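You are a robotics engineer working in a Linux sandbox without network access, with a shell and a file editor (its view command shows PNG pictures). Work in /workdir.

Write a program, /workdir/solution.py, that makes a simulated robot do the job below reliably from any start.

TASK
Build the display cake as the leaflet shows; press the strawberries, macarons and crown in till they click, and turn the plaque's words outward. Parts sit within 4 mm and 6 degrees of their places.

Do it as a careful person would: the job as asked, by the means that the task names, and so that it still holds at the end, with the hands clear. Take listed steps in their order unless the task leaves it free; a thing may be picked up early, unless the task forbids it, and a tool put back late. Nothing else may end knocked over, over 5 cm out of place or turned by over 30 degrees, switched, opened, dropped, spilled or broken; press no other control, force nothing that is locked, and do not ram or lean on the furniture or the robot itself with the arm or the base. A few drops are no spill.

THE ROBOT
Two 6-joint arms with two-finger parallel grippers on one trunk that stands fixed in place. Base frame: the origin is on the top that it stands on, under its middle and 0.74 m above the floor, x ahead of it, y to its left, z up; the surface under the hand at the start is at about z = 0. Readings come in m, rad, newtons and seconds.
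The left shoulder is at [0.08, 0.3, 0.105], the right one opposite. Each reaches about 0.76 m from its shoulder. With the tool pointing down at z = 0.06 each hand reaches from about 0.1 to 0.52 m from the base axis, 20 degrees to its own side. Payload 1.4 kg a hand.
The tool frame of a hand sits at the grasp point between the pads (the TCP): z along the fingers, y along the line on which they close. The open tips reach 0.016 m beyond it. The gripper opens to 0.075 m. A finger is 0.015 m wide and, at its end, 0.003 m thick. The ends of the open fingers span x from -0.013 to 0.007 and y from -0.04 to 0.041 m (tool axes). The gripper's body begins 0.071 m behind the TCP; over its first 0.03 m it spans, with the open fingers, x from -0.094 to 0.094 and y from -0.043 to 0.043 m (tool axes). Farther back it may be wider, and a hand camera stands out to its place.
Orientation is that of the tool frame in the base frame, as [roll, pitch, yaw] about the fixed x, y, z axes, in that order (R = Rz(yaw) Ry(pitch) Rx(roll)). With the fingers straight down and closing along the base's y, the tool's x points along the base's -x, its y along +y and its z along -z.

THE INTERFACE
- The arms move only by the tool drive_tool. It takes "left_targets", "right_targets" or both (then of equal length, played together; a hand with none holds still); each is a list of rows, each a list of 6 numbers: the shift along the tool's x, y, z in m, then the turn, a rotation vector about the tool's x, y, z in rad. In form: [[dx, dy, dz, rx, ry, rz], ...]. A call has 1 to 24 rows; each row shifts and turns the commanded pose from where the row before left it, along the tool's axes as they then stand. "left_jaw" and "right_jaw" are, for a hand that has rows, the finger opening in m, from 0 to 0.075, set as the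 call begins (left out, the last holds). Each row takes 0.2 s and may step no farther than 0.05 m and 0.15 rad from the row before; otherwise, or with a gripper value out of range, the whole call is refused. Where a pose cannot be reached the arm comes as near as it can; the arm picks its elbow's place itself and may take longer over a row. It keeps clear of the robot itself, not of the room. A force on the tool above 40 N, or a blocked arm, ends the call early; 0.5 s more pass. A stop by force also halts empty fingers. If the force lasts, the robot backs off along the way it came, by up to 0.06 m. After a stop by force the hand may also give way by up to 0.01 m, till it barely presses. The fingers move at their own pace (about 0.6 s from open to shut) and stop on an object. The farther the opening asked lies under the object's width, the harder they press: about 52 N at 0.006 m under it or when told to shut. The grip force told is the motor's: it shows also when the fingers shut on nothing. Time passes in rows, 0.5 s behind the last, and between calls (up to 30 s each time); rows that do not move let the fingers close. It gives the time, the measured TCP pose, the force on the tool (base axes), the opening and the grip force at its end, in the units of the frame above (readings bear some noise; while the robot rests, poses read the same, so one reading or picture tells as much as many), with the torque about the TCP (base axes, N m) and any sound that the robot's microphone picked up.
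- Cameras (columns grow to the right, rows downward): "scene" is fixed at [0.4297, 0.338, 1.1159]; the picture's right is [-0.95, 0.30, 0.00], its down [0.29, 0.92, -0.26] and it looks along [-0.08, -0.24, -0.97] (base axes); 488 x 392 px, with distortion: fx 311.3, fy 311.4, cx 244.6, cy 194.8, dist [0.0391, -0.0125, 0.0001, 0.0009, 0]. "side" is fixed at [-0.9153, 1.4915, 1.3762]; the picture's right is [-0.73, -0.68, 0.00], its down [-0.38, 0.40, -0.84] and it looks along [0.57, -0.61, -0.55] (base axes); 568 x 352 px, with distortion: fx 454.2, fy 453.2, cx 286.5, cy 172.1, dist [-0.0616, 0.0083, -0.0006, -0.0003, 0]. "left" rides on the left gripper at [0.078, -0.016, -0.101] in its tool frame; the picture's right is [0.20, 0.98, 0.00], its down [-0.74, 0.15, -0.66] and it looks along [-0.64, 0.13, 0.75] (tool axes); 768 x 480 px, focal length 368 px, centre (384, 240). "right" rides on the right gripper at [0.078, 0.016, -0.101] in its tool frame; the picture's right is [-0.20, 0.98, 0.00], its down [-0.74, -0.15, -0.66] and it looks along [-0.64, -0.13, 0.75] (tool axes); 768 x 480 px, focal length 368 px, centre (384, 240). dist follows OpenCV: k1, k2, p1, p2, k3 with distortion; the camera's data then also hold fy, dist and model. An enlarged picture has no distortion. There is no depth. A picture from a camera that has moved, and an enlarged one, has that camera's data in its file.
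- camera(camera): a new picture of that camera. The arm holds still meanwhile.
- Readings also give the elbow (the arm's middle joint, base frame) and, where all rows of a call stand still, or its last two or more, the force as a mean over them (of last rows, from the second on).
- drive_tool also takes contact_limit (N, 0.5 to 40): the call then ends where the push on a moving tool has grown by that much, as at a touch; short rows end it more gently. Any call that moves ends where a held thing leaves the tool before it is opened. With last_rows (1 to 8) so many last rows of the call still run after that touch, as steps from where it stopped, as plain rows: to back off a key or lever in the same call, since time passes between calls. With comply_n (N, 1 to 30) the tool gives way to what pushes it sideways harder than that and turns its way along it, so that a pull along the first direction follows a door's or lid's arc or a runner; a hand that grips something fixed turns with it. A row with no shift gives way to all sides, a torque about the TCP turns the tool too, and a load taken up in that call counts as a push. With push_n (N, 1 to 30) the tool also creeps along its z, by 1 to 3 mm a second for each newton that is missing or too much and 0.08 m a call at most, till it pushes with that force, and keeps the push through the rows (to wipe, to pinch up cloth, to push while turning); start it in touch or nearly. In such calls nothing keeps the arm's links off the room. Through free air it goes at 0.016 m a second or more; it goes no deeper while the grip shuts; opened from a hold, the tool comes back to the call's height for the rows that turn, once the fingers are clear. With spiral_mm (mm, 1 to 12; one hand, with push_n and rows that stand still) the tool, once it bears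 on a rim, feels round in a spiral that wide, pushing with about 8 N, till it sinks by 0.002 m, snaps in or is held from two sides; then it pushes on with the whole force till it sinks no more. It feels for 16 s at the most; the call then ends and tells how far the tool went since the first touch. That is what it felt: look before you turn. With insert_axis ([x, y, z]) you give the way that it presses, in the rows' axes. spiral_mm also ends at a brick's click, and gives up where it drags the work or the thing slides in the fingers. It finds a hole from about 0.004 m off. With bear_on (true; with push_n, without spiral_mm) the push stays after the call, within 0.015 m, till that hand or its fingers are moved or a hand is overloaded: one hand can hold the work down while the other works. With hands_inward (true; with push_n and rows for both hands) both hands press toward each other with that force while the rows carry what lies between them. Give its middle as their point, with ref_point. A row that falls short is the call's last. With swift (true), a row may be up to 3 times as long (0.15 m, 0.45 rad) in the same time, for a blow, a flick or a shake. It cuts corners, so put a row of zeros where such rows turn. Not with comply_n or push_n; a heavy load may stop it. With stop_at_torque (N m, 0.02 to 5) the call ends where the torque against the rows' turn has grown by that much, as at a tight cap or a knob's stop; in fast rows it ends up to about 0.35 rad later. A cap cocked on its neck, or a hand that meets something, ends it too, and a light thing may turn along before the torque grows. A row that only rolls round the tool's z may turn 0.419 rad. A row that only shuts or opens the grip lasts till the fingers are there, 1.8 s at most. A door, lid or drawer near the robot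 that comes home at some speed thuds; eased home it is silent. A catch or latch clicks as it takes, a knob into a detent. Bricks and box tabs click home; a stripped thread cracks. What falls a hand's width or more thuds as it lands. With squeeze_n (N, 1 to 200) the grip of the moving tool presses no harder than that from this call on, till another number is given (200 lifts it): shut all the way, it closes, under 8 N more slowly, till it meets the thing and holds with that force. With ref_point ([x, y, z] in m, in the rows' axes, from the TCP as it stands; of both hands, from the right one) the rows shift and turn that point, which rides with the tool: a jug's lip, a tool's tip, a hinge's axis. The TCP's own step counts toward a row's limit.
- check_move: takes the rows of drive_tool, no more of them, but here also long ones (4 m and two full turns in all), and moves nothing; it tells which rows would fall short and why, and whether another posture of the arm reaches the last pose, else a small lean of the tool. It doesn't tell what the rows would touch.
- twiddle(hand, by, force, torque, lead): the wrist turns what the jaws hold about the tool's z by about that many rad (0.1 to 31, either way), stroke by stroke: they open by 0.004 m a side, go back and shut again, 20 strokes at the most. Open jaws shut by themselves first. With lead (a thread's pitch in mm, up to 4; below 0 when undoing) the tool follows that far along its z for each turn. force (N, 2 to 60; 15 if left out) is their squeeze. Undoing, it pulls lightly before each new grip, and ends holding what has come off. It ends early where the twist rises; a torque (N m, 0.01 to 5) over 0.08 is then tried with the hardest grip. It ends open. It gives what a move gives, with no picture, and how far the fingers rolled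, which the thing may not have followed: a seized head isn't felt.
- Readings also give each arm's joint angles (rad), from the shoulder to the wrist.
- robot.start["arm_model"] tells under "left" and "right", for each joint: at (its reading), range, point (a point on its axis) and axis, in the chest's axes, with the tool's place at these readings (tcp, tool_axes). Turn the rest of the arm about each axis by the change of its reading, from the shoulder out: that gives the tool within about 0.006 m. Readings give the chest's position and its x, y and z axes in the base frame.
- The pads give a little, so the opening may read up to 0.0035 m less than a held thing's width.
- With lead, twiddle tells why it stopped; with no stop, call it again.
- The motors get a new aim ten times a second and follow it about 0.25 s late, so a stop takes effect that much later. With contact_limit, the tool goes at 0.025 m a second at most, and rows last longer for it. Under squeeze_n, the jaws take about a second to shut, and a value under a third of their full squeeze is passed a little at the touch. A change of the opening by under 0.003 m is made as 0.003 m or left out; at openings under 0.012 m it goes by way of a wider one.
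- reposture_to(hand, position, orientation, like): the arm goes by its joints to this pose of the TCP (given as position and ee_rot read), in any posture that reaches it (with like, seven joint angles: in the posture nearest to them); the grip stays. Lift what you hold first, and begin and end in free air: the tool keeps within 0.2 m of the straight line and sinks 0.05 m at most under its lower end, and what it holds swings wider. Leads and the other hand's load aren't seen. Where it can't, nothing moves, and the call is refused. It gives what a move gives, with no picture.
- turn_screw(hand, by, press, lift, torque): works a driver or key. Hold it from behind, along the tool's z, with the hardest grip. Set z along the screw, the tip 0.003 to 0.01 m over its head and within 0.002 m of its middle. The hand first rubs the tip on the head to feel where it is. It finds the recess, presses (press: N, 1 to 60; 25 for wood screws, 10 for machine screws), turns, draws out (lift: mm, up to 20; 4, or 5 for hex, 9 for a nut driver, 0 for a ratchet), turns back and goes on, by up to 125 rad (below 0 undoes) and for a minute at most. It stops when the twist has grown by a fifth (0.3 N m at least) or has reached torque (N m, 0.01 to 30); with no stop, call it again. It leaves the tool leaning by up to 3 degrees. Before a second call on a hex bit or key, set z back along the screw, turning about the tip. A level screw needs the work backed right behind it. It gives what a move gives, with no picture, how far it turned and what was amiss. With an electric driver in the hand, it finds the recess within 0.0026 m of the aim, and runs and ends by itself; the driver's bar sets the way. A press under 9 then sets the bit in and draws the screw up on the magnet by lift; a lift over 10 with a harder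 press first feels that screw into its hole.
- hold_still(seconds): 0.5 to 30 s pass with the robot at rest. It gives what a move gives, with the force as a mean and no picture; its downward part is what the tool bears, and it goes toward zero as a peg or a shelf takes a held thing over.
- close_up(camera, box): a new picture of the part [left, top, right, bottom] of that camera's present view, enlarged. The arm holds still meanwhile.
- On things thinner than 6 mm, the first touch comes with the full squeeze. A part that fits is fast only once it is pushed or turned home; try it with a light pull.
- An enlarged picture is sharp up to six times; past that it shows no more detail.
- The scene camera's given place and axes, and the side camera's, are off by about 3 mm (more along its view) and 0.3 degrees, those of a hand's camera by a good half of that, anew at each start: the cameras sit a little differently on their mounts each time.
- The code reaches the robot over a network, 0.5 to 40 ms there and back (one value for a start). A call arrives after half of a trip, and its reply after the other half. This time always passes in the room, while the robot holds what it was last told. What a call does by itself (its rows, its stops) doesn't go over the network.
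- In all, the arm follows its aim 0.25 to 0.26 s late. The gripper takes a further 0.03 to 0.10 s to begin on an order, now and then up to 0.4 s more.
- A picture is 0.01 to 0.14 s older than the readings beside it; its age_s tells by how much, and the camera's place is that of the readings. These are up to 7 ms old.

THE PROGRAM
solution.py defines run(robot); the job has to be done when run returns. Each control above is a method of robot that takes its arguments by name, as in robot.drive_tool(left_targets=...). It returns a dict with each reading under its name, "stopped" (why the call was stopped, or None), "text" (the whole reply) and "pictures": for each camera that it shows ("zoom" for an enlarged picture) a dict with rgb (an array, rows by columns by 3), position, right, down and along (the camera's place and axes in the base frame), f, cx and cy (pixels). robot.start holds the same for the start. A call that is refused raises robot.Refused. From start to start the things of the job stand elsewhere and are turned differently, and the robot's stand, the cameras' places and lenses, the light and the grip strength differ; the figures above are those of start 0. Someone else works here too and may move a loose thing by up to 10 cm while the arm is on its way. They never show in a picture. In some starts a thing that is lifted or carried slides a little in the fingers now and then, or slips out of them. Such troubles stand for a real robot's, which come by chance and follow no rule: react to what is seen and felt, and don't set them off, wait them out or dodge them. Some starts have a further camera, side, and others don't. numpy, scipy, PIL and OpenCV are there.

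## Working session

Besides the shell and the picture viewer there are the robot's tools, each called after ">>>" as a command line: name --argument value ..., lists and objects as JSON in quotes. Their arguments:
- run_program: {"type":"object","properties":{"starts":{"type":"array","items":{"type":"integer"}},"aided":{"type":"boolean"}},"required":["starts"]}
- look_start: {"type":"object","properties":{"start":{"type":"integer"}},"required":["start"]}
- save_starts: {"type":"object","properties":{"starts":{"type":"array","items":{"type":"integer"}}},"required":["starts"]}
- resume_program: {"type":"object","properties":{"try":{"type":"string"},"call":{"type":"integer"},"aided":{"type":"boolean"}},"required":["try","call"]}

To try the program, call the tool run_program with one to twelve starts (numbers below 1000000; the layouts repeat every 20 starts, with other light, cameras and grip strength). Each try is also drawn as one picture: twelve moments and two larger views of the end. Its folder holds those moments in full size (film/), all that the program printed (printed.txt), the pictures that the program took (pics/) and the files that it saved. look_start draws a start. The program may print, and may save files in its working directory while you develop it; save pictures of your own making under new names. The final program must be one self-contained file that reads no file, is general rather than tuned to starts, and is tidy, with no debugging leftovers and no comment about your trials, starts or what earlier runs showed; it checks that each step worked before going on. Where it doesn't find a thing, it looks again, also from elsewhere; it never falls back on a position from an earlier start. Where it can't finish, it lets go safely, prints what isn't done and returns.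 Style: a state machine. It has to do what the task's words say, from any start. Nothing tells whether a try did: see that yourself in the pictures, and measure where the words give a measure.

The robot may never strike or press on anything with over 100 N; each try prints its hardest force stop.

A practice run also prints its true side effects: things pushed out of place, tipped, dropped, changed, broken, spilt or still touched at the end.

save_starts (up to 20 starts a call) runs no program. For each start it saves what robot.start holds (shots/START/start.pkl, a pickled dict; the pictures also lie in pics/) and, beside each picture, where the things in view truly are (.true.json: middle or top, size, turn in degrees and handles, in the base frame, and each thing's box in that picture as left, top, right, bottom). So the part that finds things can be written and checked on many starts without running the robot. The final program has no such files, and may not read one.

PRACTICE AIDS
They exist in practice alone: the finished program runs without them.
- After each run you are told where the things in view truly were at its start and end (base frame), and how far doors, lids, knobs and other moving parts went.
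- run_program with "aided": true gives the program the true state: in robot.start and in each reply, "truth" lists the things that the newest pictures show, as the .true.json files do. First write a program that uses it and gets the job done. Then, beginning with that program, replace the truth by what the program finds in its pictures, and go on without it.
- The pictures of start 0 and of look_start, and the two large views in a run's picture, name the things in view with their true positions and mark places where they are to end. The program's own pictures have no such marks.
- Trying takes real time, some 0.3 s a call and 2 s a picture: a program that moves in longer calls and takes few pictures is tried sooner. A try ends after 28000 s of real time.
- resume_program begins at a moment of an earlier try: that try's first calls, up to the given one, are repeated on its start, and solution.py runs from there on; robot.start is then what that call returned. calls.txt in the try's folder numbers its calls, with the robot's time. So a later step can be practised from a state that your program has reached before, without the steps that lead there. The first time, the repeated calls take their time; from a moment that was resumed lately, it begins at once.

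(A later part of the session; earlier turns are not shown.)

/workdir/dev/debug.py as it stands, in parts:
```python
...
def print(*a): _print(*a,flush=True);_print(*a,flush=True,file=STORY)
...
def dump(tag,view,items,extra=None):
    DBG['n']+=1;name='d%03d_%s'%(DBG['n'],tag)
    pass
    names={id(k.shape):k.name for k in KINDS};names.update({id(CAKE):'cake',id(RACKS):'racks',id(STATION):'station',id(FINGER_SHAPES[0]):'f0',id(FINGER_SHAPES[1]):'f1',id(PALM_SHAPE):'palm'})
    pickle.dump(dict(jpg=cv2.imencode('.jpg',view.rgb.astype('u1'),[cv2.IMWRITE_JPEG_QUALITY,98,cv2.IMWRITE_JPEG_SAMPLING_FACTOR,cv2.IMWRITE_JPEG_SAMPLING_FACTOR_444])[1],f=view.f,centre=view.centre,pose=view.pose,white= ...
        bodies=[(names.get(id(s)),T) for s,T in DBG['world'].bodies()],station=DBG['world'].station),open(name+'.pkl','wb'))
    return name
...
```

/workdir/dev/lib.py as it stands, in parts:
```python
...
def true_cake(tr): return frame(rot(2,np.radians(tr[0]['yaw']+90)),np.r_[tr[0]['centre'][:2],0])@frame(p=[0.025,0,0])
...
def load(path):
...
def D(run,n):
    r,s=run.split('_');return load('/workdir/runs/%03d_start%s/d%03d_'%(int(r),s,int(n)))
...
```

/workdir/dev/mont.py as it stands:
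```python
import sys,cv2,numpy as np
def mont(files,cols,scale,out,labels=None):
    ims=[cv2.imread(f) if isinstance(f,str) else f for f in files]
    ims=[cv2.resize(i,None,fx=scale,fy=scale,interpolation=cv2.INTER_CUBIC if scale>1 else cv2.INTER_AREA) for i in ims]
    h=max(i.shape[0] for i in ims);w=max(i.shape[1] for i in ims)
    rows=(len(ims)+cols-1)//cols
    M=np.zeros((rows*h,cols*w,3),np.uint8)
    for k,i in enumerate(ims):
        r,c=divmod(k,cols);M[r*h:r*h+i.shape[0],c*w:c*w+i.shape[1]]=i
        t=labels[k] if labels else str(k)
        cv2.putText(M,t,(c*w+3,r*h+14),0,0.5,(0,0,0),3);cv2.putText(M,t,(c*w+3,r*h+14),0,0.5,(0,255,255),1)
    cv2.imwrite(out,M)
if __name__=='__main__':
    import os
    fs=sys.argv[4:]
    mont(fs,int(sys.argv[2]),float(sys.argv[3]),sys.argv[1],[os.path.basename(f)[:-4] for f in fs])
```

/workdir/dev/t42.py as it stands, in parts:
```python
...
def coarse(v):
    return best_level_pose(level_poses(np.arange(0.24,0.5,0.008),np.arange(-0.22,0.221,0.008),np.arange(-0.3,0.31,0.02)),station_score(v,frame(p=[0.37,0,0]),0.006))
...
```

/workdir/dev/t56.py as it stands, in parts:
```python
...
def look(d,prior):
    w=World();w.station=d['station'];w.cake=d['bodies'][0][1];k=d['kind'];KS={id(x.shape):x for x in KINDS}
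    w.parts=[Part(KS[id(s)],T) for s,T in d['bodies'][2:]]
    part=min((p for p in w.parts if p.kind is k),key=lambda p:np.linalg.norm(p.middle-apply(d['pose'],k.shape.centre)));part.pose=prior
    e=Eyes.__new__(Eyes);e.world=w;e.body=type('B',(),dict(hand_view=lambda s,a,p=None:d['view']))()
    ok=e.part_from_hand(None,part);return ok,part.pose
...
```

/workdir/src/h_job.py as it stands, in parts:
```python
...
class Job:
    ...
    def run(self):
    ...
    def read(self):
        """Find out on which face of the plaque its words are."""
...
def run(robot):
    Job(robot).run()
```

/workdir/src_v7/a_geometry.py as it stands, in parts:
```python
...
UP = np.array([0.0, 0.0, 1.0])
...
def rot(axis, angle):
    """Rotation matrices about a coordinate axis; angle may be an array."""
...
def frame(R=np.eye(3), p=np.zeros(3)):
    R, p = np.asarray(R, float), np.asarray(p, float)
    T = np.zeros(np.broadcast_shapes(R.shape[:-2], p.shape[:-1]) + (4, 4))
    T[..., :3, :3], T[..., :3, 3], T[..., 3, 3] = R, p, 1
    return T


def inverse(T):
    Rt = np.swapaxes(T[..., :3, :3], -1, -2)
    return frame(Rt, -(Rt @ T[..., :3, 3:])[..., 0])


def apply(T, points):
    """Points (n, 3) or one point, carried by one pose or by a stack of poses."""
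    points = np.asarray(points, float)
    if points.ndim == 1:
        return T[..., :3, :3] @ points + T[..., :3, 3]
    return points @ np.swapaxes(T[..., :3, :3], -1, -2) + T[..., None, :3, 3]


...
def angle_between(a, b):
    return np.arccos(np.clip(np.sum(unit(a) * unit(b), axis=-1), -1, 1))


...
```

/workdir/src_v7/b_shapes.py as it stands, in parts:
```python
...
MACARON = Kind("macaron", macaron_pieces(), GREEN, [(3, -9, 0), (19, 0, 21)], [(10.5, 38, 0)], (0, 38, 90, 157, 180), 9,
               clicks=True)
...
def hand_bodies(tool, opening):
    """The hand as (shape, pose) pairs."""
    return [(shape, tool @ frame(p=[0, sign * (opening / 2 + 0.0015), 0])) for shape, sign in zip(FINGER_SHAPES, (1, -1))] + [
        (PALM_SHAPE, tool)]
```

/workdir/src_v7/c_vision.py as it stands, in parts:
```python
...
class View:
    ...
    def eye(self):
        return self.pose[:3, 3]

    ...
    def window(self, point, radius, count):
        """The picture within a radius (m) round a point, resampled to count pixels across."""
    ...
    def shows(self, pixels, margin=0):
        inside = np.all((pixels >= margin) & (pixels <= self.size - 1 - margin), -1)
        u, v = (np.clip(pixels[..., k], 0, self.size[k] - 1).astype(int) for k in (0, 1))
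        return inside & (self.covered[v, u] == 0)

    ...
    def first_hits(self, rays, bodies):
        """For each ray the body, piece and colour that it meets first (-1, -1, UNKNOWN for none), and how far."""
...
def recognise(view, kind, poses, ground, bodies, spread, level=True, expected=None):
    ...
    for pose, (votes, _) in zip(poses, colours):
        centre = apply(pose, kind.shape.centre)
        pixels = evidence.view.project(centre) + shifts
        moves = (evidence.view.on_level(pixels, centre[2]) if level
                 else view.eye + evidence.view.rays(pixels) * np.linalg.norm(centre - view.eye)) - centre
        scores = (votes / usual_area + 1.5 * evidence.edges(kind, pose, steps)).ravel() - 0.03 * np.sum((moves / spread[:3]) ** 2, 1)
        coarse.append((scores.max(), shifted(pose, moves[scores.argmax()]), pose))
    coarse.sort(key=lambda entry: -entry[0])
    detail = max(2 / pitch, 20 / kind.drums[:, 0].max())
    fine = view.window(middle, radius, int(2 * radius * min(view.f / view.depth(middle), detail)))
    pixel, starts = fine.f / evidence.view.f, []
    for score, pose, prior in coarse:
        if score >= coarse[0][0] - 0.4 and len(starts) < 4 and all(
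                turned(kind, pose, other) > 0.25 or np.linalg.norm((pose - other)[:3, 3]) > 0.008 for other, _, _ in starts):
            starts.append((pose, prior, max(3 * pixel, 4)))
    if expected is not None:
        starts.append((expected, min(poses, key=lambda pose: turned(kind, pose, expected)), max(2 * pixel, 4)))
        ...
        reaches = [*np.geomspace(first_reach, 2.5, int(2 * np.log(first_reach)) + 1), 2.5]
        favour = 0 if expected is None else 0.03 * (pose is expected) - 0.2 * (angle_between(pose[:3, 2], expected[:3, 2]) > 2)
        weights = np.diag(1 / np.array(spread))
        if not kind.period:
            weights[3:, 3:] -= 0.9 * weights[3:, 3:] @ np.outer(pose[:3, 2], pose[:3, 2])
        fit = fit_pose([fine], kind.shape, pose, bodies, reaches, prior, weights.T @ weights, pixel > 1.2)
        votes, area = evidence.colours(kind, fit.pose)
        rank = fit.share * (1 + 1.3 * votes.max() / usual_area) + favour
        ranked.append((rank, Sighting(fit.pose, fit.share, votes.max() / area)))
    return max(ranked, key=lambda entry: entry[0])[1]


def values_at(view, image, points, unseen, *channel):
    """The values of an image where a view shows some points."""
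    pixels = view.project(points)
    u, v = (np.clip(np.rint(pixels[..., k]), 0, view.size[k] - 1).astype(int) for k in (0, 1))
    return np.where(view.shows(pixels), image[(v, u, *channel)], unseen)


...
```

```bash
cd /workdir && cat dev/debug.py dev/mk.sh dev/ed.py dev/lib.py dev/sum2.sh; cat dev/show.py
```

```text
# ======== DEV ONLY
import pickle,time,traceback
np.set_printoptions(precision=1,suppress=True,linewidth=220)
DBG=dict(n=0,body=None,t0=time.time())
def mm(x): return np.round(np.asarray(x)*1000,1)
STORY=open('story.txt','w');_print=print
def say(*a): _print('[%4.0f]'%DBG['body'].reply['t'],*a,flush=True,file=STORY)
def print(*a): _print(*a,flush=True);_print(*a,flush=True,file=STORY)
def _draw(view,items,others=()):
    im=np.ascontiguousarray(np.clip(view.rgb[...,::-1],0,255)).astype('u1')
    for shape,pose in items:
        pts,n,i,o=outline(view,shape,pose,others,shape.radius<0.1,400)
        if not len(pts): continue
        px=view.project(apply(pose,pts));off,st=find_edges(view,px,n,i,o,3)
        for p,of,s in zip(px,off,st):
            cv2.circle(im,(int(round(p[0])),int(round(p[1]))),1,(255,0,0) if s>0.15 and abs(of)<1.2 else (255,0,255),-1)
    return im
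def dump(tag,view,items,extra=None):
    DBG['n']+=1;name='d%03d_%s'%(DBG['n'],tag)
    pass
    names={id(k.shape):k.name for k in KINDS};names.update({id(CAKE):'cake',id(RACKS):'racks',id(STATION):'station',id(FINGER_SHAPES[0]):'f0',id(FINGER_SHAPES[1]):'f1',id(PALM_SHAPE):'palm'})
    pickle.dump(dict(jpg=cv2.imencode('.jpg',view.rgb.astype('u1'),[cv2.IMWRITE_JPEG_QUALITY,98,cv2.IMWRITE_JPEG_SAMPLING_FACTOR,cv2.IMWRITE_JPEG_SAMPLING_FACTOR_444])[1],f=view.f,centre=view.centre,pose=view.pose,white=view.white,covered=np.packbits(view.covered),screens=[(names.get(id(s)),T) for s,T in view.screens],items=[(names.get(id(s)),T) for s,T in items],extra=extra,truth=DBG['body'].robot.last_truth,
        bodies=[(names.get(id(s)),T) for s,T in DBG['world'].bodies()],station=DBG['world'].station),open(name+'.pkl','wb'))
    return name
class Spy:
    def __init__(s,robot): s._r=robot;s.last_truth=robot.start.get('truth');s.log=open('log.txt','w')
    def __getattr__(s,k):
        f=getattr(s._r,k)
        if not callable(f) or k=='Refused': return f
        def g(**kw):
            r=f(**kw)
            if r.get('truth'): s.last_truth=r['truth']
            if k not in('camera','close_up'):
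                s.log.write('%s %s\n%s\n'%(k,{a:(len(b) if 'targets' in a else b) for a,b in kw.items()},' | '.join(l for l in r['text'].split('\n') if not any(w in l for w in('joint angles','elbow','chest','ee_rot','truth')))));s.log.flush()
            return r
        return g
_B=Body.__init__
def _binit(self,robot): _B(self,Spy(robot));DBG['body']=self
Body.__init__=_binit
_W=World.__init__
def _winit(self): _W(self);DBG['world']=self
World.__init__=_winit
_hv=Body.hand_view
def _hand_view(self,arm,points=None):
    DBG['view']=_hv(self,arm,points);return DBG['view']
Body.hand_view=_hand_view
def tilt(T): return round(float(np.degrees(angle_between(T[:3,2],UP))))
def truth_of(kind,pose):
    L=[t for t in DBG['body'].robot.last_truth or [] if kind.name in t['name']]
    if not L or 'truth' not in DBG['body'].robot.start: return ''
    c=apply(pose,kind.shape.centre-0.0025*UP*(kind is CANDLE));t=min(L,key=lambda t:np.linalg.norm(c-t['centre']))
    ck=[k for k in DBG['body'].robot.start['truth'] if 'display' in k['name']][0]
    C=DBG['cake0']@inverse(frame(rot(2,np.radians(ck['yaw']+90)),np.r_[ck['centre'][:2],0])@frame(p=[0.025,0,0]))
    return 'TRUE err %s tilt %d/%d'%(mm(c-apply(C,t['centre'])),tilt(pose),t['tilt'])
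def wrap(cls,name):
    def deco(f):
        orig=getattr(cls,name)
        setattr(cls,name,lambda self,*a,**k:f(orig,self,*a,**k))
    return deco
def wsum(w): return {k.name:w.missing(k) for k in KINDS if w.missing(k)},'cake',mm(w.cake[:2,3]),'tilts',' '.join('%s%d'%(p.kind.name[:2],tilt(p.pose)) for p in w.parts if p.loose and p.kind not in(TIER,))
@wrap(Eyes,'first_survey')
def _(o,self): o(self);DBG['cake0']=self.world.cake;say('survey',*wsum(self.world))
@wrap(Eyes,'survey')
def _(o,self,*a,**k): r=o(self,*a,**k);say('resurvey',a or k or '',*wsum(self.world));return r
@wrap(Eyes,'search')
def _(o,self,views):
    o(self,views)
    for k,v in views.items(): dump('scene_'+k,v,[(p.kind.shape,p.pose) for p in self.world.parts if not p.holder])
@wrap(Eyes,'calibrate')
def _(o,self,arm,*a): o(self,arm,*a);say('calib',arm.hand,arm.calibrated,mm(arm.errors).round(),arm.calibrate(),arm.white.round())
_rc=recognise
def recognise(*a,**k):
    DBG['s']=_rc(*a,**k);return DBG['s']
def sq(s): return '%sq%.2f sh%.2f'%('' if s else 'NONE ',s.quality,s.share)
@wrap(Eyes,'part_from_hand')
def _(o,self,arm,part):
    prior=part.pose;r=o(self,arm,part);s=DBG['s'];k=part.kind;P=prior if s.pose is None else s.pose
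    n=dump('look_'+k.name,DBG['view'],[(k.shape,P)],dict(prior=prior))
    say(n,sq(s),'moved %s turned %.0f %s'%(mm(apply(P,k.shape.centre)-apply(prior,k.shape.centre)),np.degrees(angle_between(P[:3,2],prior[:3,2])),truth_of(k,P)))
    return r
@wrap(Eyes,'part_in_hand')
def _(o,self,arm,h):
    s=o(self,arm,h);k=h.part.kind;prior=inverse(arm.tool)@h.tool@h.hold;P=prior if s.pose is None else s.pose
    n=dump(('held_' if h is arm else 'offered_')+k.name,DBG['view'],[(k.shape,P)],dict(prior=prior,tool=arm.tool,width=h.width,holder=h.tool))
    say(n,'w%.1f'%(h.width*1000),sq(s),'moved %s angle %.0f->%.0f side %s %s'%(mm(apply(P,k.shape.centre)-apply(prior,k.shape.centre)),np.degrees(hold_angle(prior)),np.degrees(hold_angle(P)),np.degrees(P[1,2]).round(1),truth_of(k,arm.tool@P)))
    return s
_fp=fit_pose
def fit_pose(views,shape,*a,**k):
    f=_fp(views,shape,*a,**k);DBG['fit']=(shape,f);return f
@wrap(Eyes,'seat_from_hand')
def _(o,self,arm,seat):
    p=o(self,arm,seat);sh,f=DBG['fit'];n=dump('seat',DBG['view'],[(sh,f.pose)])
    say(n,'sh %.2f n %d'%(f.share,f.count),mm(difference(p,self.world.cake@seat.local)));return p
@wrap(World,'in_seat')
def _(o,self,view,seat):
    r=o(self,view,seat);s=DBG['s'];prior=self.cake@seat.local;P=prior if s.pose is None else s.pose
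    n=dump('check_'+seat.kind.name,view,[(seat.kind.shape,P)],dict(prior=prior))
    say(n,r,sq(s),mm(difference(P,prior)).round(),'nominal',truth_of(seat.kind,prior));return r
@wrap(Eyes,'read_words')
def _(o,self,part):
    r=o(self,part);say(dump('words',DBG['view'],[(PLAQUE.shape,part.pose)]),r);return r
@wrap(Body,'note')
def _(o,self,reply):
    o(self,reply);extra=[l for l in reply['text'].split('\n') if 'out of reach' in l or not l.startswith(('left','right','t:','chest','stops so','truth'))]
    if DBG.get('push') is not None:
        a=DBG['push'];DBG['trace'].append('%.0fN %.1f%s'%(a.force[2],1000*(a.tool[2,3]-DBG['z0']),'*' if extra else ''))
    if extra: say('   >>',' | '.join(extra)[:200])
    return reply
@wrap(Body,'bear_down')
def _(o,self,arm,point,forces):
    DBG['push']=arm;DBG['trace']=['%.0fN %.1f'%(arm.force[2],1000*(arm.tool[2,3]-DBG['z0']))]
    r=o(self,arm,point,forces);DBG['push']=None;say('   bear',', '.join(DBG['trace']));return r
@wrap(Job,'lower')
def _(o,self,arm,tool,kind):
    DBG['z0']=tool[2,3];r=o(self,arm,tool,kind);say('   lower',r,mm(difference(arm.tool,tool)).round(1));return r
@wrap(Job,'take')
def _(o,self,arm,part,plan):
    before=arm.tool;r=o(self,arm,part,plan);say('   take','w %.1f'%(arm.width*1000),'F',arm.force,'shift',mm(difference(arm.tool,before))[:3],'sag',mm(arm.sag),'lead',mm(arm.lead));return r
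def _state(name):
    @wrap(Job,name)
    def _(o,self):
        t=time.process_time()
        if name=='press': DBG['z0']=self.seat.part.pose[2,3]+self.seat.kind.high+0.016
        r=o(self);p=self.plan
        if r in(State.PICK,State.PLACE,State.HAND_OVER):
            say(r.name,p.arm.hand,(p.part.kind.name+' tilt %d at %s'%(tilt(p.part.pose),mm(p.part.middle).round())) if r is State.PICK else '' if r is State.HAND_OVER else 'seat %d'%self.world.seats.index(self.seat),
                'merit %.1f angle %.0f w %.0f tool tilt %d'%(p.merit,np.degrees(hold_angle(p.hold)),p.width*1000,180-tilt(p.tool)),'cpu %.1f'%(time.process_time()-t))
        elif r not in(State.CHOOSE,State.INSPECT,State.CHECK): say(r.name)
        return r
for _n in State:
    if _n is not State.DONE: _state(_n.name.lower())
@wrap(Job,'choose')
def _(o,self):
    if self.body.reply['t']>1900: self.step=State.FINISH;return State.FINISH
    return o(self)
@wrap(Body,'follow')
def _(o,self,arm,path,jaw=None,leeway=0.025):
    t=arm.touching
    try: o(self,arm,path,jaw,leeway)
    finally:
        m=(arm.tool-arm.tool_at(arm.aim))[:3,3]
        if not t and np.linalg.norm(m)>0.6*leeway: say('   LAG',arm.hand,mm(m),'of',leeway*1000,'sag',mm(arm.sag),'lead',mm(arm.lead))
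#!/bin/sh
cd /workdir; cat src/*.py dev/debug.py "$@" > solution.py; python3 -m py_compile solution.py
def sub(f,a,b,n=1):
    f=[x for x in __import__('glob').glob('/workdir/src/%s_*.py'%f)][0] if len(f)==1 else f
    s=open(f).read();assert s.count(a)>=1,(f,a);assert n==0 or s.count(a)==n,(f,a,s.count(a));open(f,'w').write(s.replace(a,b))
def between(f,a,b,new):
    f=[x for x in __import__('glob').glob('/workdir/src/%s_*.py'%f)][0] if len(f)==1 else f
    s=open(f).read();assert s.count(a)==1,(a,s.count(a));i=s.index(a);j=s.index(b,i+1) if b else len(s);open(f,'w').write(s[:i]+new+s[j:])
import pickle,sys,glob,time
sys.path.insert(0,'/workdir/dev')
for _f in sorted(glob.glob('/workdir/src/*.py')): exec(compile(open(_f).read(),_f,'exec'))
from mont import mont
np.set_printoptions(precision=4,suppress=True,linewidth=200)
def draw(view,items,others=(),scale=1):
    im=np.ascontiguousarray(view.rgb[...,::-1]).astype('u1')
    if scale!=1: im=cv2.resize(im,None,fx=scale,fy=scale,interpolation=cv2.INTER_CUBIC)
    for shape,pose in items:
        pts,n,i,o=outline(view,shape,pose,others,shape.radius<0.1,1500)
        if not len(pts): continue
        px=view.project(apply(pose,pts));off,st=find_edges(view,px,n,i,o,3)
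        for p,of,s in zip(px,off,st):
            p=(p+0.5)*scale-0.5
            cv2.circle(im,(int(round(p[0])),int(round(p[1]))),1,(255,0,0) if s>0.15 and abs(of)<1.2 else (255,0,255),-1)
    return im
def survey(s): return pickle.load(open(f'/workdir/runs/{"005" if s<10 else "006"}_start{s}/survey.pkl','rb'))
def true_cake(tr): return frame(rot(2,np.radians(tr[0]['yaw']+90)),np.r_[tr[0]['centre'][:2],0])@frame(p=[0.025,0,0])
PAL=np.array([(255,255,255),(0,0,255),(0,200,0),(255,80,0),(255,120,255),(20,40,110),(0,190,255),(140,220,230),(150,170,170),(90,110,140),(40,40,40),(255,255,0)],'u1')
def labels(v): return PAL[v.odds.argmax(-1)]
def shapes():
    S={k.name:k.shape for k in KINDS};S.update(cake=CAKE,racks=RACKS,station=STATION,f0=FINGER_SHAPES[0],f1=FINGER_SHAPES[1],palm=PALM_SHAPE);return S
def load(path):
    if not path.endswith('.pkl'): path=glob.glob(path+'*.pkl')[0]
    d=pickle.load(open(path,'rb'));S=shapes()
    if 'jpg' in d: d['rgb']=cv2.imdecode(d['jpg'],1)
    v=View(dict(rgb=d['rgb'],f=d['f'],cx=d['centre'][0]+0.5,cy=d['centre'][1]+0.5),d['pose'],d['white'],[(S[n],T@frame(p=[0,{'f0':.0015,'f1':-.0015}.get(n,0)*('012_' in path),0])) for n,T in d['screens']])
    v.covered=np.unpackbits(d['covered'])[:v.covered.size].reshape(v.covered.shape)
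    d['view']=v;d['bodies']=[(S[n],T) for n,T in d['bodies']]
    if d['items']: d['name'],d['pose']=d['items'][0];d['kind']={k.name:k for k in KINDS}.get(d['name'])
    return d
def bundle(make,x0,sx,obs,rounds=6,reaches=(6,4,3,2.5,2.5,2.5),verbose=True):
    """obs: list of [view,pose]; make(x)->pieces"""
    x=np.array(x0,float);sx=np.array(sx,float)
    for r in range(rounds):
        sh=Shape(make(x),0.0008);alt=[Shape(make(x+0.01*e),0.0008) for e in np.eye(len(x))]
        H=np.diag(1/sx**2);g=(np.array(x0)-x)/sx**2;shares=[]
        for o in obs:
            v=o[0];f=fit_pose([v],sh,o[1],reaches=(reaches[r],reaches[r]),creases=True,spread=(0.01,)*3+(0.2,)*3);o[1]=f.pose;shares.append(f.share)
            pts,n,i,out=outline(v,sh,o[1],(),True,900);W=apply(o[1],pts);px=v.project(W);off,st=find_edges(v,px,n,i,out,reaches[r])
            w=np.where(st>0.08,st,0)/(1+(off/(reaches[r]/2.5))**2)**2
            from scipy.spatial import cKDTree
            # derivative: move points with nearest hull vertices
            d,j=cKDTree(sh.points).query(pts,2);wt=1/(d+1e-5);wt/=wt.sum(1,keepdims=True)
            Jx=np.stack([np.sum((v.project(apply(o[1],pts+np.einsum('nk,nkc->nc',wt,(a.points-sh.points)[j])))-px)*n,1)/0.01 for a in alt],1)
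            Jp=np.stack([np.sum((v.project(apply(nudged(o[1],e*1e-5),pts))-px)*n,1)/1e-5 for e in np.eye(6)],1)
            A=Jp.T@(Jp*w[:,None])+np.diag([1e4]*3+[25]*3);B=Jx.T@(Jp*w[:,None]);K=B@np.linalg.inv(A)
            H+=Jx.T@(Jx*w[:,None])-K@B.T;g+=Jx.T@(w*off)-K@(Jp.T@(w*off))
        x=x+np.linalg.solve(H,g)
        if verbose and r in(0,rounds-1): print(x.round(2),np.round(shares,2))
    print('sd',np.sqrt(np.diag(np.linalg.inv(H))).round(2))
    return x,Shape(make(x),0.0008)
def D(run,n):
    r,s=run.split('_');return load('/workdir/runs/%03d_start%s/d%03d_'%(int(r),s,int(n)))
def bundle2(make,x0,sx,obs,reaches=(8,6,4,3,2.5,2.5)):
    """obs: [view,pose,prior,spread,others]"""
    from scipy.spatial import cKDTree
    x=np.array(x0,float);sx=np.array(sx,float)
    for r in reaches:
        sh=Shape(make(x),0.0008);alt=[Shape(make(x+0.01*e),0.0008) for e in np.eye(len(x))]
        H=np.diag(1/sx**2);g=(np.array(x0)-x)/sx**2;shares=[]
        for o in obs:
            v=o[0];f=fit_pose([v],sh,o[1],o[4],(r,r),o[2],o[3],True);o[1]=f.pose;shares.append(f.share)
            pts,n,i,out=outline(v,sh,o[1],o[4],True,900);W=apply(o[1],pts);px=v.project(W);off,st=find_edges(v,px,n,i,out,r)
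            w=np.where(st>0.08,st,0)/(1+(off/(r/2.5))**2)**2/(1+max(r/5,.6)**2)
            d,j=cKDTree(sh.points).query(pts,2);wt=1/(d+1e-5);wt/=wt.sum(1,keepdims=True)
            Jx=np.stack([np.sum((v.project(apply(o[1],pts+np.einsum('nk,nkc->nc',wt,(a.points-sh.points)[j])))-px)*n,1)/0.01 for a in alt],1)
            Jp=np.stack([np.sum((v.project(apply(nudged(o[1],e*1e-5),pts))-px)*n,1)/1e-5 for e in np.eye(6)],1)
            A=Jp.T@(Jp*w[:,None])+np.diag(1/np.square(o[3]));B=Jx.T@(Jp*w[:,None]);K=B@np.linalg.inv(A)
            gp=Jp.T@(w*off)+difference(o[2],o[1])/np.square(o[3])
            H+=Jx.T@(Jx*w[:,None])-K@B.T;g+=Jx.T@(w*off)-K@gp
        x=x+np.linalg.solve(H,g)
    print(x.round(2),np.round(shares,2),'sd',np.sqrt(np.diag(np.linalg.inv(H))).round(2))
    return x,Shape(make(x),0.0008)
def true_poses(d,kind,run):
    """upright true poses (program's frame) of a kind in a dump"""
    d1=D(run,1);ck=[t for t in d1['truth'] if 'display' in t['name']][0];C=d1['bodies'][0][1]@inverse(true_cake([ck]))
    return [(C@frame(rot(2,np.radians(t['yaw'])),np.array(t['centre'])-UP*((kind.low+kind.high)/2+0.0005)),t['tilt']) for t in d['truth'] if kind.name in t['name']]
#!/bin/sh
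# only the unusual items of a run
python3 dev/sum.py "$@" | tr -d '\n' | sed 's/==/\n==/g; s/  */ /g' | python3 -c "
import sys,re
for l in sys.stdin:
    it=l.strip().split('|')
    print('|'.join(x for x in it if not re.fullmatch(r' \d+ \w+ [LR]-?\d+\(-?\d+\)( H-?\d+)? P\d+\(-?\d+\) in( snap)? ?',re.sub(r' (\d+_held:NONE|LAG\S.*?of \S+|\d+_\w+\(e[0-7] t\d+/\d+\))','',x))))
"
# python3 dev/show.py [-c cols] [-s scale] [-l] RUN:n ...   draws dumped fits
exec(open('dev/lib.py').read())
a=sys.argv[1:];opt={'-c':4,'-s':0.5}
for k in opt:
    if k in a: i=a.index(k);opt[k]=float(a[i+1]);del a[i:i+2]
lab='-l' in a;raw='-r' in a;a=[x for x in a if x not in('-l','-r')]
ims=[];run=None
for it in a:
    if ':' in it: run,it=it.split(':')
    r,s=run.split('_');d=load('runs/%03d_start%s/d%03d_'%(int(r),s,int(it)));S=shapes()
    ims.append(draw(d['view'],[] if raw else [(S[n],T) for n,T in d['items']]))
    if lab: ims.append(labels(d['view']))
mont(ims,int(opt['-c']),opt['-s'],'view/a.png')
```

```bash
cd /workdir && cat dev/t55.py; echo ------; cat dev/t60.py; echo -----; cat dev/t56.py; ls runs | tail -30; grep -h -B3 "lower True" runs/02[12]_*/story.txt | grep -A2 held_plaque | grep bear | cut -c1-150
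```

```text
# in-hand benchmark: old result vs new vs prior
exec(open('dev/lib.py').read())
np.set_printoptions(precision=1)
from multiprocessing import Pool
def tl(T): return np.degrees(angle_between(T[:3,2],UP))
def job(run):
    r,s=run.split('_');d1=D(run,1);ck=[t for t in d1['truth'] if 'display' in t['name']][0];C=d1['bodies'][0][1]@inverse(true_cake([ck]));out=[];prev=None;cnt=0
    for f in sorted(glob.glob('runs/%03d_start%s/d*_*.pkl'%(int(r),s))):
        if 'look' in f or 'offered' in f: prev=f;cnt=0;hold=None
        if 'held' not in f or not any(k in f for k in KS): continue
        cnt+=1
        if cnt>3: continue
        d=load(f);k=d['kind'];T=d['extra']['tool']
        if hold is None:
            hold=d['extra']['prior']
            if 'look' in prev: hold=gripped(k,inverse(shifted(T,-UP*HOVER))@load(prev)['pose'])
        t0=time.process_time()
        s=held_sighting(d['view'],k,hold,[(a,inverse(T)@b) for a,b in d['bodies']],-T[2,:3]);t0=time.process_time()-t0
        prior=hold;hold=s.pose if s else hold
        L=[t for t in d['truth'] if k.name in t['name']];cen=lambda P:apply(T@P,k.shape.centre-0.0025*UP*(k is CANDLE))
        t=min(L,key=lambda t:np.linalg.norm(apply(C,t['centre'])-cen(hold))) if L else None
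        if t is not None and np.linalg.norm(apply(C,t['centre'])-cen(hold))>.03: t=None
        def err(P):
            if t is None: return np.nan,np.nan
            a=tl(T@P);return np.linalg.norm(cen(P)-apply(C,t['centre']))*1000,min(abs(a-t['tilt']),abs(180-a-t['tilt']) if k is PILLAR else 999)
        out.append((run,f.split('/')[-1][1:4],k.name,cnt,bool(s),s.share,s.quality,err(prior),err(d['pose']),err(hold),np.degrees([hold_angle(P) for P in(prior,d['pose'],s.pose)]),1000*np.linalg.norm(cen(s.pose)-cen(prior)),t0))
    return out
KS=sys.argv[1].split(',') if sys.argv[1]!='all' else [k.name for k in KINDS]
R=sum(Pool(2).map(job,sys.argv[2:]),[])
for k in KINDS:
    X=[r for r in R if r[2]==k.name]
    if not X: continue
    print(k.name,len(X),'none',sum(not r[4] for r in X),'share %.2f'%np.mean([r[5] for r in X]),'mean err prior/old/new',*[np.nanmean([r[i] for r in X],0) if k is not CROWN else '' for i in(7,8,9)],'cpu %.1f'%np.mean([r[-1] for r in X]))
    for r in X:
        if r[9][0]>5 or r[9][1]>5.5 or r[11]>6 or k is CROWN or (not r[4] and k not in(PILLAR,PLAQUE)): print('   ',r[0],r[1],r[3],r[4],'sh%.2f q%.2f'%r[5:7],np.array(r[7]),np.array(r[8]),np.array(r[9]),r[10].round(),'moved %.1f'%r[11])
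------
exec(open('dev/lib.py').read())
np.set_printoptions(precision=1)
import collections
R=collections.defaultdict(list);KN={k.name:k for k in KINDS}
for run in sys.argv[1:]:
    r,s=run.split('_');d1=D(run,1);ck=[t for t in d1['truth'] if 'display' in t['name']][0];C=d1['bodies'][0][1]@inverse(true_cake([ck]));cnt=0
    for f in sorted(glob.glob('runs/%03d_start%s/d*_*.pkl'%(int(r),s))):
        if 'look' in f or 'offered' in f: cnt=0
        if 'held' not in f: continue
        cnt+=1;d=pickle.load(open(f,'rb'));k=KN[d['items'][0][0]];P=d['items'][0][1];T=d['extra']['tool']
        cen=lambda P:apply(P,k.shape.centre-0.0025*UP*(k is CANDLE))
        L=[apply(inverse(T)@C,t['centre']) for t in d['truth'] if k.name in t['name']]
        if not L: continue
        t=min(L,key=lambda t:np.linalg.norm(t-cen(P)))
        if np.linalg.norm(t-cen(P))>.012: continue
        ray=unit(t-d['pose'][:3,3]);A=np.array([ray,unit(np.cross(ray,[0,1,0])),[0,1,0]])*1000
        if cnt==1: R[k.name,0].append(A@(cen(d['extra']['prior'])-t))
        if cnt<4: R[k.name,cnt].append(A@(cen(P)-t))
for k in sorted(R): a=np.array(R[k]);print(k,len(a),'mean',a.mean(0),'sd',a.std(0))
-----
# pre-pick look benchmark; FLIP=1 also tries with the prior turned end for end
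exec(open('dev/lib.py').read())
import os
np.set_printoptions(precision=1)
from multiprocessing import Pool
def tl(T): return np.degrees(angle_between(T[:3,2],UP))
def look(d,prior):
    w=World();w.station=d['station'];w.cake=d['bodies'][0][1];k=d['kind'];KS={id(x.shape):x for x in KINDS}
    w.parts=[Part(KS[id(s)],T) for s,T in d['bodies'][2:]]
    part=min((p for p in w.parts if p.kind is k),key=lambda p:np.linalg.norm(p.middle-apply(d['pose'],k.shape.centre)));part.pose=prior
    e=Eyes.__new__(Eyes);e.world=w;e.body=type('B',(),dict(hand_view=lambda s,a,p=None:d['view']))()
    ok=e.part_from_hand(None,part);return ok,part.pose
def job(run):
    r,s=run.split('_');d1=D(run,1);ck=[t for t in d1['truth'] if 'display' in t['name']][0];C=d1['bodies'][0][1]@inverse(true_cake([ck]));out=[]
    for f in sorted(glob.glob('runs/%03d_start%s/d*_look*.pkl'%(int(r),s))):
        if not any(k in f for k in KS): continue
        d=load(f);k=d['kind'];P=d['extra']['prior'];ok,N=look(d,P);cen=lambda P:apply(P,k.shape.centre-0.0025*UP*(k is CANDLE))
        F=look(d,flipped(k,N))[1] if os.environ.get('FLIP') else N
        L=[t for t in d['truth'] if k.name in t['name']];t=min(L,key=lambda t:np.linalg.norm(apply(C,t['centre'])-cen(N))) if L else None
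        if t is not None and np.linalg.norm(apply(C,t['centre'])-cen(N))>.03: t=None
        def err(P):
            if t is None: return np.nan,np.nan
            a=tl(P);return np.linalg.norm(cen(P)-apply(C,t['centre']))*1000,min(abs(a-t['tilt']),abs(180-a-t['tilt']) if k is PILLAR else 999)
        out.append((run,f.split('/')[-1][1:4],k.name,ok,err(P),err(d['pose']),err(N),np.degrees(angle_between(F[:3,2],N[:3,2])),np.degrees(angle_between(N[:3,2],d['pose'][:3,2])),tl(N),np.degrees(angle_between(N[:3,2],d['view'].eye-cen(N)))))
    return out
KS=sys.argv[1].split(',') if sys.argv[1]!='all' else [k.name for k in KINDS]
if __name__=='__main__':
  R=sum(Pool(2).map(job,sys.argv[2:]),[])
  for k in KINDS:
    X=[r for r in R if r[2]==k.name]
    if not X: continue
    print(k.name,len(X),'none',sum(not r[3] for r in X),'mean err prior/old/new',*[np.nanmean([r[i] for r in X],0) for i in(4,5,6)],'flips kept',sum(r[7]>60 for r in X))
    for r in X:
        if r[6][0]>5 or r[6][1]>8 or r[8]>10 or not r[3]: print('   ',r[0],r[1],r[3],*map(np.array,r[4:7]),'flip %.0f change %.0f tilt %.0f view %.0f'%r[7:])
    print('   flips',[(r[0],r[1],round(r[9]),round(r[10])) for r in X if r[7]>60][:40])
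014_start0
015_start0
015_start1
015_start11
015_start9
016_start4
017_start1
017_start4
017_start8
017_start9
018_start1
018_start4
018_start9
019_start23
019_start24
019_start28
019_start29
020_start4
021_start23
021_start24
021_start25
021_start31
022_start20
022_start22
022_start24
022_start26
022_start27
022_start30
022_start32
022_start33
[1019]    bear 3N 1.6, 8N 1.6, 5N 1.6
[ 959]    bear 6N 1.9, 6N 1.7, 5N 2.0
[ 888]    bear 4N 0.1, 6N 0.1, 5N 0.2
[ 969]    bear 5N -0.1, 7N 0.1, 5N 0.1
[1035]    bear 6N 4.3, 8N 3.5, 8N 4.3
[1091]    bear 5N 0.1, 6N 0.0, 5N 0.0
[ 986]    bear 9N 7.0, 6N -0.2, 5N -0.2
[1124]    bear 4N 4.3, 7N 4.2, 4N 4.3
[ 980]    bear 4N -1.4, 6N -2.0, 4N -1.4
[ 961]    bear 8N 7.9, 5N 0.9, 5N 0.9
[ 990]    bear 2N 1.3, 3N -0.4, 4N 0.1
[ 837]    bear 6N 3.9, 6N 2.9, 4N 2.9
```

```bash
cd /workdir && cat > dev/t62.py <<'EOF'
# macaron: which way is the peg
exec(open('dev/lib.py').read())
np.set_printoptions(precision=1)
from multiprocessing import Pool
def tl(T): return np.degrees(angle_between(T[:3,2],UP))
def over(P): return P@frame(rot(0,np.pi),0.021*UP)
def peg_votes(view,pose,bodies):
    """mm^2 of the peg's picture that bear it out, less those that don't"""
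    w=view.window(apply(pose,0.0105*UP),0.03,120)
    pixels=np.stack(np.meshgrid(np.arange(120),np.arange(120)),-1).reshape(-1,2)
    rays=w.rays(pixels)
    H=[w.first_hits(rays,[(MACARON.shape,P)]+list(bodies)+w.screens) for P in(pose,over(pose))]
    odds=w.odds.reshape(-1,12);out=[]
    for a,b in(H,H[::-1]):
        peg=(a[0]==0)&(a[1]==0)&w.shows(pixels)
        on=peg&(b[2]==GREEN);off=peg&(b[2]!=GREEN)&(b[2]!=WHITE)
        out+=[on.sum()/4,np.sum(1-odds[on,GREEN])/4,off.sum()/4,np.sum(odds[off,WHITE])/4]
    return np.array(out)
def job(run):
    r,s=run.split('_');d1=D(run,1);ck=[t for t in d1['truth'] if 'display' in t['name']][0];C=d1['bodies'][0][1]@inverse(true_cake([ck]));out=[]
    for f in sorted(glob.glob('runs/%03d_start%s/d*_macaron.pkl'%(int(r),s))):
        d=load(f);k=d['kind'];P=d['pose'];T=d['extra'].get('tool',np.eye(4));v=d['view']
        bodies=[(a,inverse(T)@b) for a,b in d['bodies'] if not(a is k.shape and np.linalg.norm(apply(b,a.centre)-apply(T@P,a.centre))<0.02)]
        if 'offered' in f: bodies+=hand_bodies(inverse(T)@d['extra']['holder'],d['extra']['width'])
        L=[t for t in d['truth'] if k.name in t['name']]
        if not L: continue
        t=min(L,key=lambda t:np.linalg.norm(apply(C,t['centre'])-apply(T@P,k.shape.centre)))
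        out.append((run,f.split('/')[-1][1:9],round(tl(T@P)),round(t['tilt']),round(np.degrees(angle_between(-P[:3,2],v.eye-P[:3,3]))),peg_votes(v,P,bodies)))
    return out
if __name__=='__main__':
    R=sum(Pool(2).map(job,sys.argv[1:]),[]);pickle.dump(R,open('dev/t62.pkl','wb'));print(len(R))
    for r in R:
        v=r[-1];sc=(2*v[1]-v[0])-(2*v[5]-v[4]);sc2=sc+v[3]-v[7]
        if abs(r[2]-r[3])>30 or sc<-2 or sc2<-2: print(*r,'%.0f %.0f'%(sc,sc2))
EOF
python3 dev/t62.py 21_23 21_24 21_25 21_31 22_20 22_22 22_24 22_26 22_27 22_30 22_32 22_33 19_28 19_29 | cut -c1-160
```

```text
263
21_24 066_look 1 0 120 [ 0.   0.   7.8  0.1 33.5 32.1 27.2 27.2] -31 -58
21_24 067_held 1 1 117 [ 0.   0.  11.8  6.3 28.  28.  33.2 33.2] -28 -55
21_24 069_held 0 0 117 [ 0.   0.  11.2  9.4 28.5 20.2 32.5  0. ] -12 -3
21_24 071_held 0 0 117 [ 0.   0.  11.5  9.1 28.5 18.8 32.2  0. ] -9 0
21_24 072_look 1 0 118 [ 0.   0.  10.2  0.4 31.2 29.1 28.8 25.7] -27 -52
21_24 074_held 1 0 117 [ 0.   0.  10.2  0.  28.8 28.7 32.2 32.2] -29 -61
21_31 053_look 42 161 171 [ 0.   0.   0.   0.  45.5  6.8  0.   0. ] 32 32
21_31 063_look 90 0 97 [ 0.   0.  42.2 37.6  0.5  0.  55.8  0. ] 0 38
21_31 064_held 89 0 100 [ 0.   0.  38.2  0.8  0.8  0.  56.2  0. ] 1 2
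21_31 065_offe 89 0 136 [ 0.   0.   0.   0.  61.2  0.2  0.   0. ] 61 61
21_31 066_held 89 0 126 [ 0.   0.   0.   0.  42.   1.2 21.   7.2] 40 32
22_20 047_held 1 0 134 [ 0.   0.   0.   0.  60.  47.8  4.   0. ] -36 -36
22_20 058_look 45 156 173 [ 0.   0.   0.   0.  44.8  7.3  0.   0. ] 30 30
22_20 059_held 45 155 155 [ 0.   0.   0.   0.  59.  31.6  0.   0. ] -4 -4
22_20 060_look 44 180 171 [ 0.   0.   0.   0.  47.   0.2  0.   0. ] 47 47
22_20 061_held 0 179 133 [ 0.   0.   0.   0.  58.  55.2  6.2  5.7] -52 -58
22_20 063_held 1 180 133 [ 0.   0.   0.   0.  55.2 54.6  5.2  3.2] -54 -57
22_20 065_held 1 179 133 [ 0.   0.   0.   0.  56.5 54.4  5.8  2.5] -52 -55
22_20 066_chec 1 180 144 [ 0.   0.   0.   0.  59.5 55.5  0.   0. ] -52 -52
22_20 068_chec 1 180 143 [ 0.   0.   0.   0.  59.8 57.7  0.   0. ] -56 -56
22_20 070_chec 1 180 143 [ 0.   0.   0.   0.  60.2 58.3  0.   0. ] -56 -56
22_20 072_chec 1 180 143 [ 0.   0.   0.   0.  59.8 57.7  0.   0. ] -56 -56
22_24 053_look 1 0 119 [ 0.   0.   8.2  0.  33.5 33.1 27.2 27.2] -33 -60
22_24 054_held 1 1 117 [ 0.   0.  12.2  6.6 28.  28.  33.  32.9] -28 -54
22_24 056_held 0 1 117 [ 0.   0.  12.2  9.6 28.  18.5 33.   0. ] -9 1
22_24 058_held 0 0 117 [ 0.   0.  12.   7.9 28.  18.1 32.8  0. ] -8 -0
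22_24 059_look 1 0 119 [ 0.   0.  10.2  0.6 31.2 30.1 28.5 24.1] -29 -52
22_24 061_held 1 0 115 [ 0.   0.  15.5  0.1 25.8 25.7 34.8 34.7] -26 -60
22_24 063_held 0 1 115 [ 0.   0.  15.5 11.6 24.5 16.1 34.8  0. ] -8 4
22_24 065_held 0 0 115 [ 0.   0.  15.8  9.7 24.2 15.  34.8  0. ] -6 4
22_26 042_held 1 0 118 [ 0.   0.  10.   9.4 29.  11.4 32.2 32.2] 6 -17
22_26 050_held 0 0 107 [ 0.   0.  29.2 25.6 12.8  8.3 44.5  9.6] -4 12
22_26 052_held 2 2 106 [ 0.   0.   0.   0.  11.2  5.5 45.2 28.9] 0 -29
22_26 053_look 1 0 115 [ 0.   0.  18.8 10.  25.2  5.4 32.2 32.2] 14 -8
22_26 058_held 2 0 95 [ 0.   0.   0.   0.   0.   0.  49.  13.5] 0 -14
22_27 040_look 0 38 139 [ 0.   0.   0.   0.  60.5  0.4  0.   0. ] 60 60
22_27 041_held 1 38 128 [ 0.   0.   0.   0.  46.5  8.3 17.   0.5] 30 30
22_27 043_held 0 38 128 [ 0.   0.   0.   0.  46.2  2.5 18.   0. ] 41 41
22_27 045_held 0 38 128 [ 0.   0.   0.   0.  46.5  2.6  7.8  0.7] 41 41
22_27 054_held 1 0 117 [ 0.   0.  12.2 11.1 27.8 22.3 33.5 33.5] -17 -39
22_27 056_held 1 0 117 [ 0.   0.  11.2  9.9 28.2 22.1 33.2  0. ] -16 -6
22_27 058_held 0 0 117 [ 0.   0.  11.2  8.5 28.2 18.8 33.2  0. ] -9 -1
22_27 060_held 1 1 117 [ 0.   0.  11.2  0.7 28.5  1.9 32.5 27.7] 25 -2
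22_32 059_look 90 0 105 [ 0.   0.  30.5 29.5 12.5  2.  47.8  0. ] 8 38
22_32 060_held 90 0 110 [ 0.   0.  23.2  0.9 16.   1.7 45.   0. ] 13 13
22_32 061_offe 83 0 137 [ 0.   0.   0.   0.  61.5  0.3  0.   0. ] 61 61
22_32 062_held 83 0 127 [ 0.   0.   0.   0.  43.2 11.2 19.5 18.1] 21 3
22_33 047_look 38 0 103 [ 0.   0.  39.5 22.   8.   0.9 46.2 42.6] 6 -14
22_33 048_look 38 0 110 [ 0.   0.  28.  16.3 18.5  1.8 39.  22.8] 15 8
22_33 049_held 39 0 97 [ 0.   0.  44.2 43.7  0.   0.  51.2 50. ] 0 -6
22_33 051_held 1 0 101 [ 0.   0.  38.8 30.3  3.8  0.2 50.  35.6] 3 -2
22_33 053_held 1 0 101 [ 0.   0.  19.   4.4  4.   0.5 49.8 25.6] 3 -18
22_33 055_held 1 1 110 [ 0.   0.  24.  13.5 16.5  4.  42.  41.9] 8 -20
22_33 057_held 0 0 110 [ 0.   0.  24.2 18.3 16.8 14.6 42.2 13. ] -12 -7
22_33 059_held 0 1 110 [ 0.   0.  23.8 16.9 17.  13.8 41.8 10.2] -11 -4
19_28 043_look 0 90 141 [ 0.   0.   0.   0.  60.8  0.2  0.   0. ] 60 60
19_28 044_held 1 90 127 [ 0.   0.   0.   0.  45.   5.1 16.   0. ] 35 35
19_28 046_held 0 90 127 [ 0.   0.   0.   0.  42.8  2.4 19.5  0. ] 38 38
19_28 048_held 0 90 127 [ 0.   0.   0.   0.  45.   5.  17.8  0. ] 35 35
19_28 049_look 1 90 141 [ 0.   0.   0.   0.  60.   0.3  0.   0. ] 59 59
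19_28 050_held 1 90 127 [ 0.   0.   0.   0.  44.8  1.6 18.2  0. ] 42 42
19_28 052_held 0 90 127 [ 0.   0.   0.   0.  42.5  1.3 19.5  0.4] 40 39
19_28 054_held 0 90 127 [ 0.   0.   0.   0.  44.5  4.4 15.   1.7] 36 34
19_28 058_held 0 0 107 [ 0.   0.  27.  21.3 12.8  7.5 44.5  0. ] -2 19
19_28 060_held 0 1 107 [ 0.   0.  27.5 21.9 12.8  7.4 44.   0. ] -2 20
19_29 046_look 38 0 110 [ 0.   0.  27.8 16.3 19.   1.5 38.5  0. ] 16 32
19_29 047_look 38 0 109 [ 0.   0.  29.  23.5 17.5  2.1 39.2  4.7] 13 32
19_29 048_held 38 0 98 [ 0.   0.  42.5 41.   0.   0.  52.8 21.6] 0 19
19_29 052_held 1 0 99 [ 0.   0.   0.   0.   0.2  0.1 52.2  7.4] 0 -7
19_29 054_held 0 0 118 [ 0.   0.   9.   0.  29.8  3.  31.  29.3] 24 -5
19_29 065_held 12 1 132 [ 0.   0.   0.   0.  54.5 39.8  7.8  0. ] -25 -25
19_29 067_held 12 1 132 [ 0.   0.   0.   0.  55.2 39.7  8.2  0. ] -24 -24
19_29 069_held 13 2 134 [ 0.   0.   0.   0.  60.  44.1  3.   0. ] -28 -28
19_29 071_held 16 3 137 [ 0.   0.   0.   0.  62.8 49.   0.   0. ] -35 -35
19_29 073_held 15 1 135 [ 0.   0.   0.   0.  60.2 47.7  2.5  0. ] -35 -35
19_29 075_held 52 1 68 [35.   3.4 29.8 13.1  0.   0.   4.5  0. ] -28 -15
19_29 077_held 11 2 132 [ 0.   0.   0.   0.  55.8 41.5  7.5  0. ] -27 -27
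```

```bash
cd /workdir && python3 dev/show.py -c 3 -s 0.55 21_24:66 22_20:47 58 60 21_31:53 22_27:54
```

```text
(no output)
```

View /workdir/view/a.png

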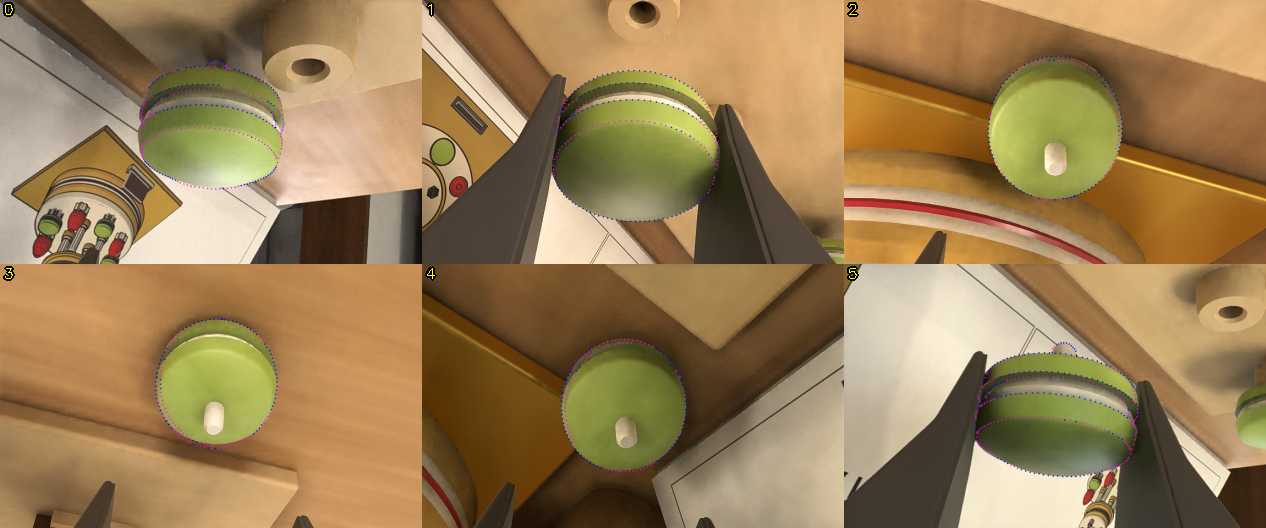

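```bash
cd /workdir && cat > dev/t63.py <<'EOF'
import sys
A=sys.argv[1:];sys.argv=['x','all']
__name__='x'
src=open('dev/t56.py').read();exec(src)
import inspect
s=open('src/c_vision.py').read();s=s[s.index('def recognise'):s.index('def values_at')]
s=s.replace("        ranked.append(","        print('   start tilt %.0f -> %.0f sh %.2f q %.2f fav %.2f rank %.2f n %d'%(tl(pose),tl(fit.pose),fit.share,votes.max()/usual_area,favour,rank,fit.count))\n        ranked.append(").replace("    detail =","    print('  coarse',[(round(float(c[0]),2),round(tl(c[1]))) for c in coarse[:12]])\n    detail =")
exec(s)
for a in A:
    d=D(*a.split(':'));print(a,'prior tilt',round(tl(d['extra']['prior'])));look(d,d['extra']['prior'])
EOF
python3 dev/t63.py 22_20:58 22_20:60 21_31:53
```

```text
22_20:58 prior tilt 3
  coarse [(1.71, 38), (1.68, 38), (1.67, 157), (1.63, 38), (1.58, 157), (1.53, 38), (1.37, 157), (1.25, 90), (1.22, 90), (1.21, 38), (1.21, 3), (1.19, 90)]
   start tilt 38 -> 45 sh 0.92 q 0.94 fav 0.00 rank 2.04 n 149
   start tilt 38 -> 46 sh 0.89 q 0.93 fav 0.00 rank 1.97 n 131
   start tilt 157 -> 156 sh 0.94 q 1.01 fav -0.20 rank 1.96 n 232
   start tilt 38 -> 45 sh 0.91 q 0.94 fav 0.00 rank 2.04 n 162
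   start tilt 3 -> 4 sh 0.35 q 0.62 fav 0.03 rank 0.65 n 261
22_20:60 prior tilt 0
  coarse [(1.65, 38), (1.59, 38), (1.55, 157), (1.55, 38), (1.48, 38), (1.47, 180), (1.45, 157), (1.42, 157), (1.42, 0), (1.42, 0), (1.34, 157), (1.26, 38)]
   start tilt 38 -> 43 sh 0.70 q 0.94 fav 0.00 rank 1.56 n 127
   start tilt 38 -> 45 sh 0.71 q 0.93 fav 0.00 rank 1.57 n 130
   start tilt 157 -> 150 sh 0.59 q 0.84 fav -0.20 rank 1.04 n 182
   start tilt 38 -> 42 sh 0.77 q 0.95 fav 0.00 rank 1.71 n 149
   start tilt 0 -> 3 sh 0.30 q -0.07 fav 0.03 rank 0.30 n 259
21_31:53 prior tilt 36
  coarse [(1.73, 38), (1.72, 38), (1.7, 157), (1.67, 38), (1.57, 38), (1.55, 38), (1.54, 157), (1.5, 0), (1.42, 180), (1.42, 157), (1.39, 157), (1.22, 38)]
   start tilt 38 -> 42 sh 0.91 q 0.92 fav 0.00 rank 2.00 n 157
   start tilt 38 -> 32 sh 0.89 q 0.91 fav 0.00 rank 1.95 n 131
   start tilt 157 -> 161 sh 0.87 q 0.99 fav -0.20 rank 1.79 n 235
   start tilt 38 -> 34 sh 0.90 q 0.92 fav 0.00 rank 1.97 n 143
   start tilt 36 -> 39 sh 0.13 q -0.22 fav 0.03 rank 0.12 n 286
```

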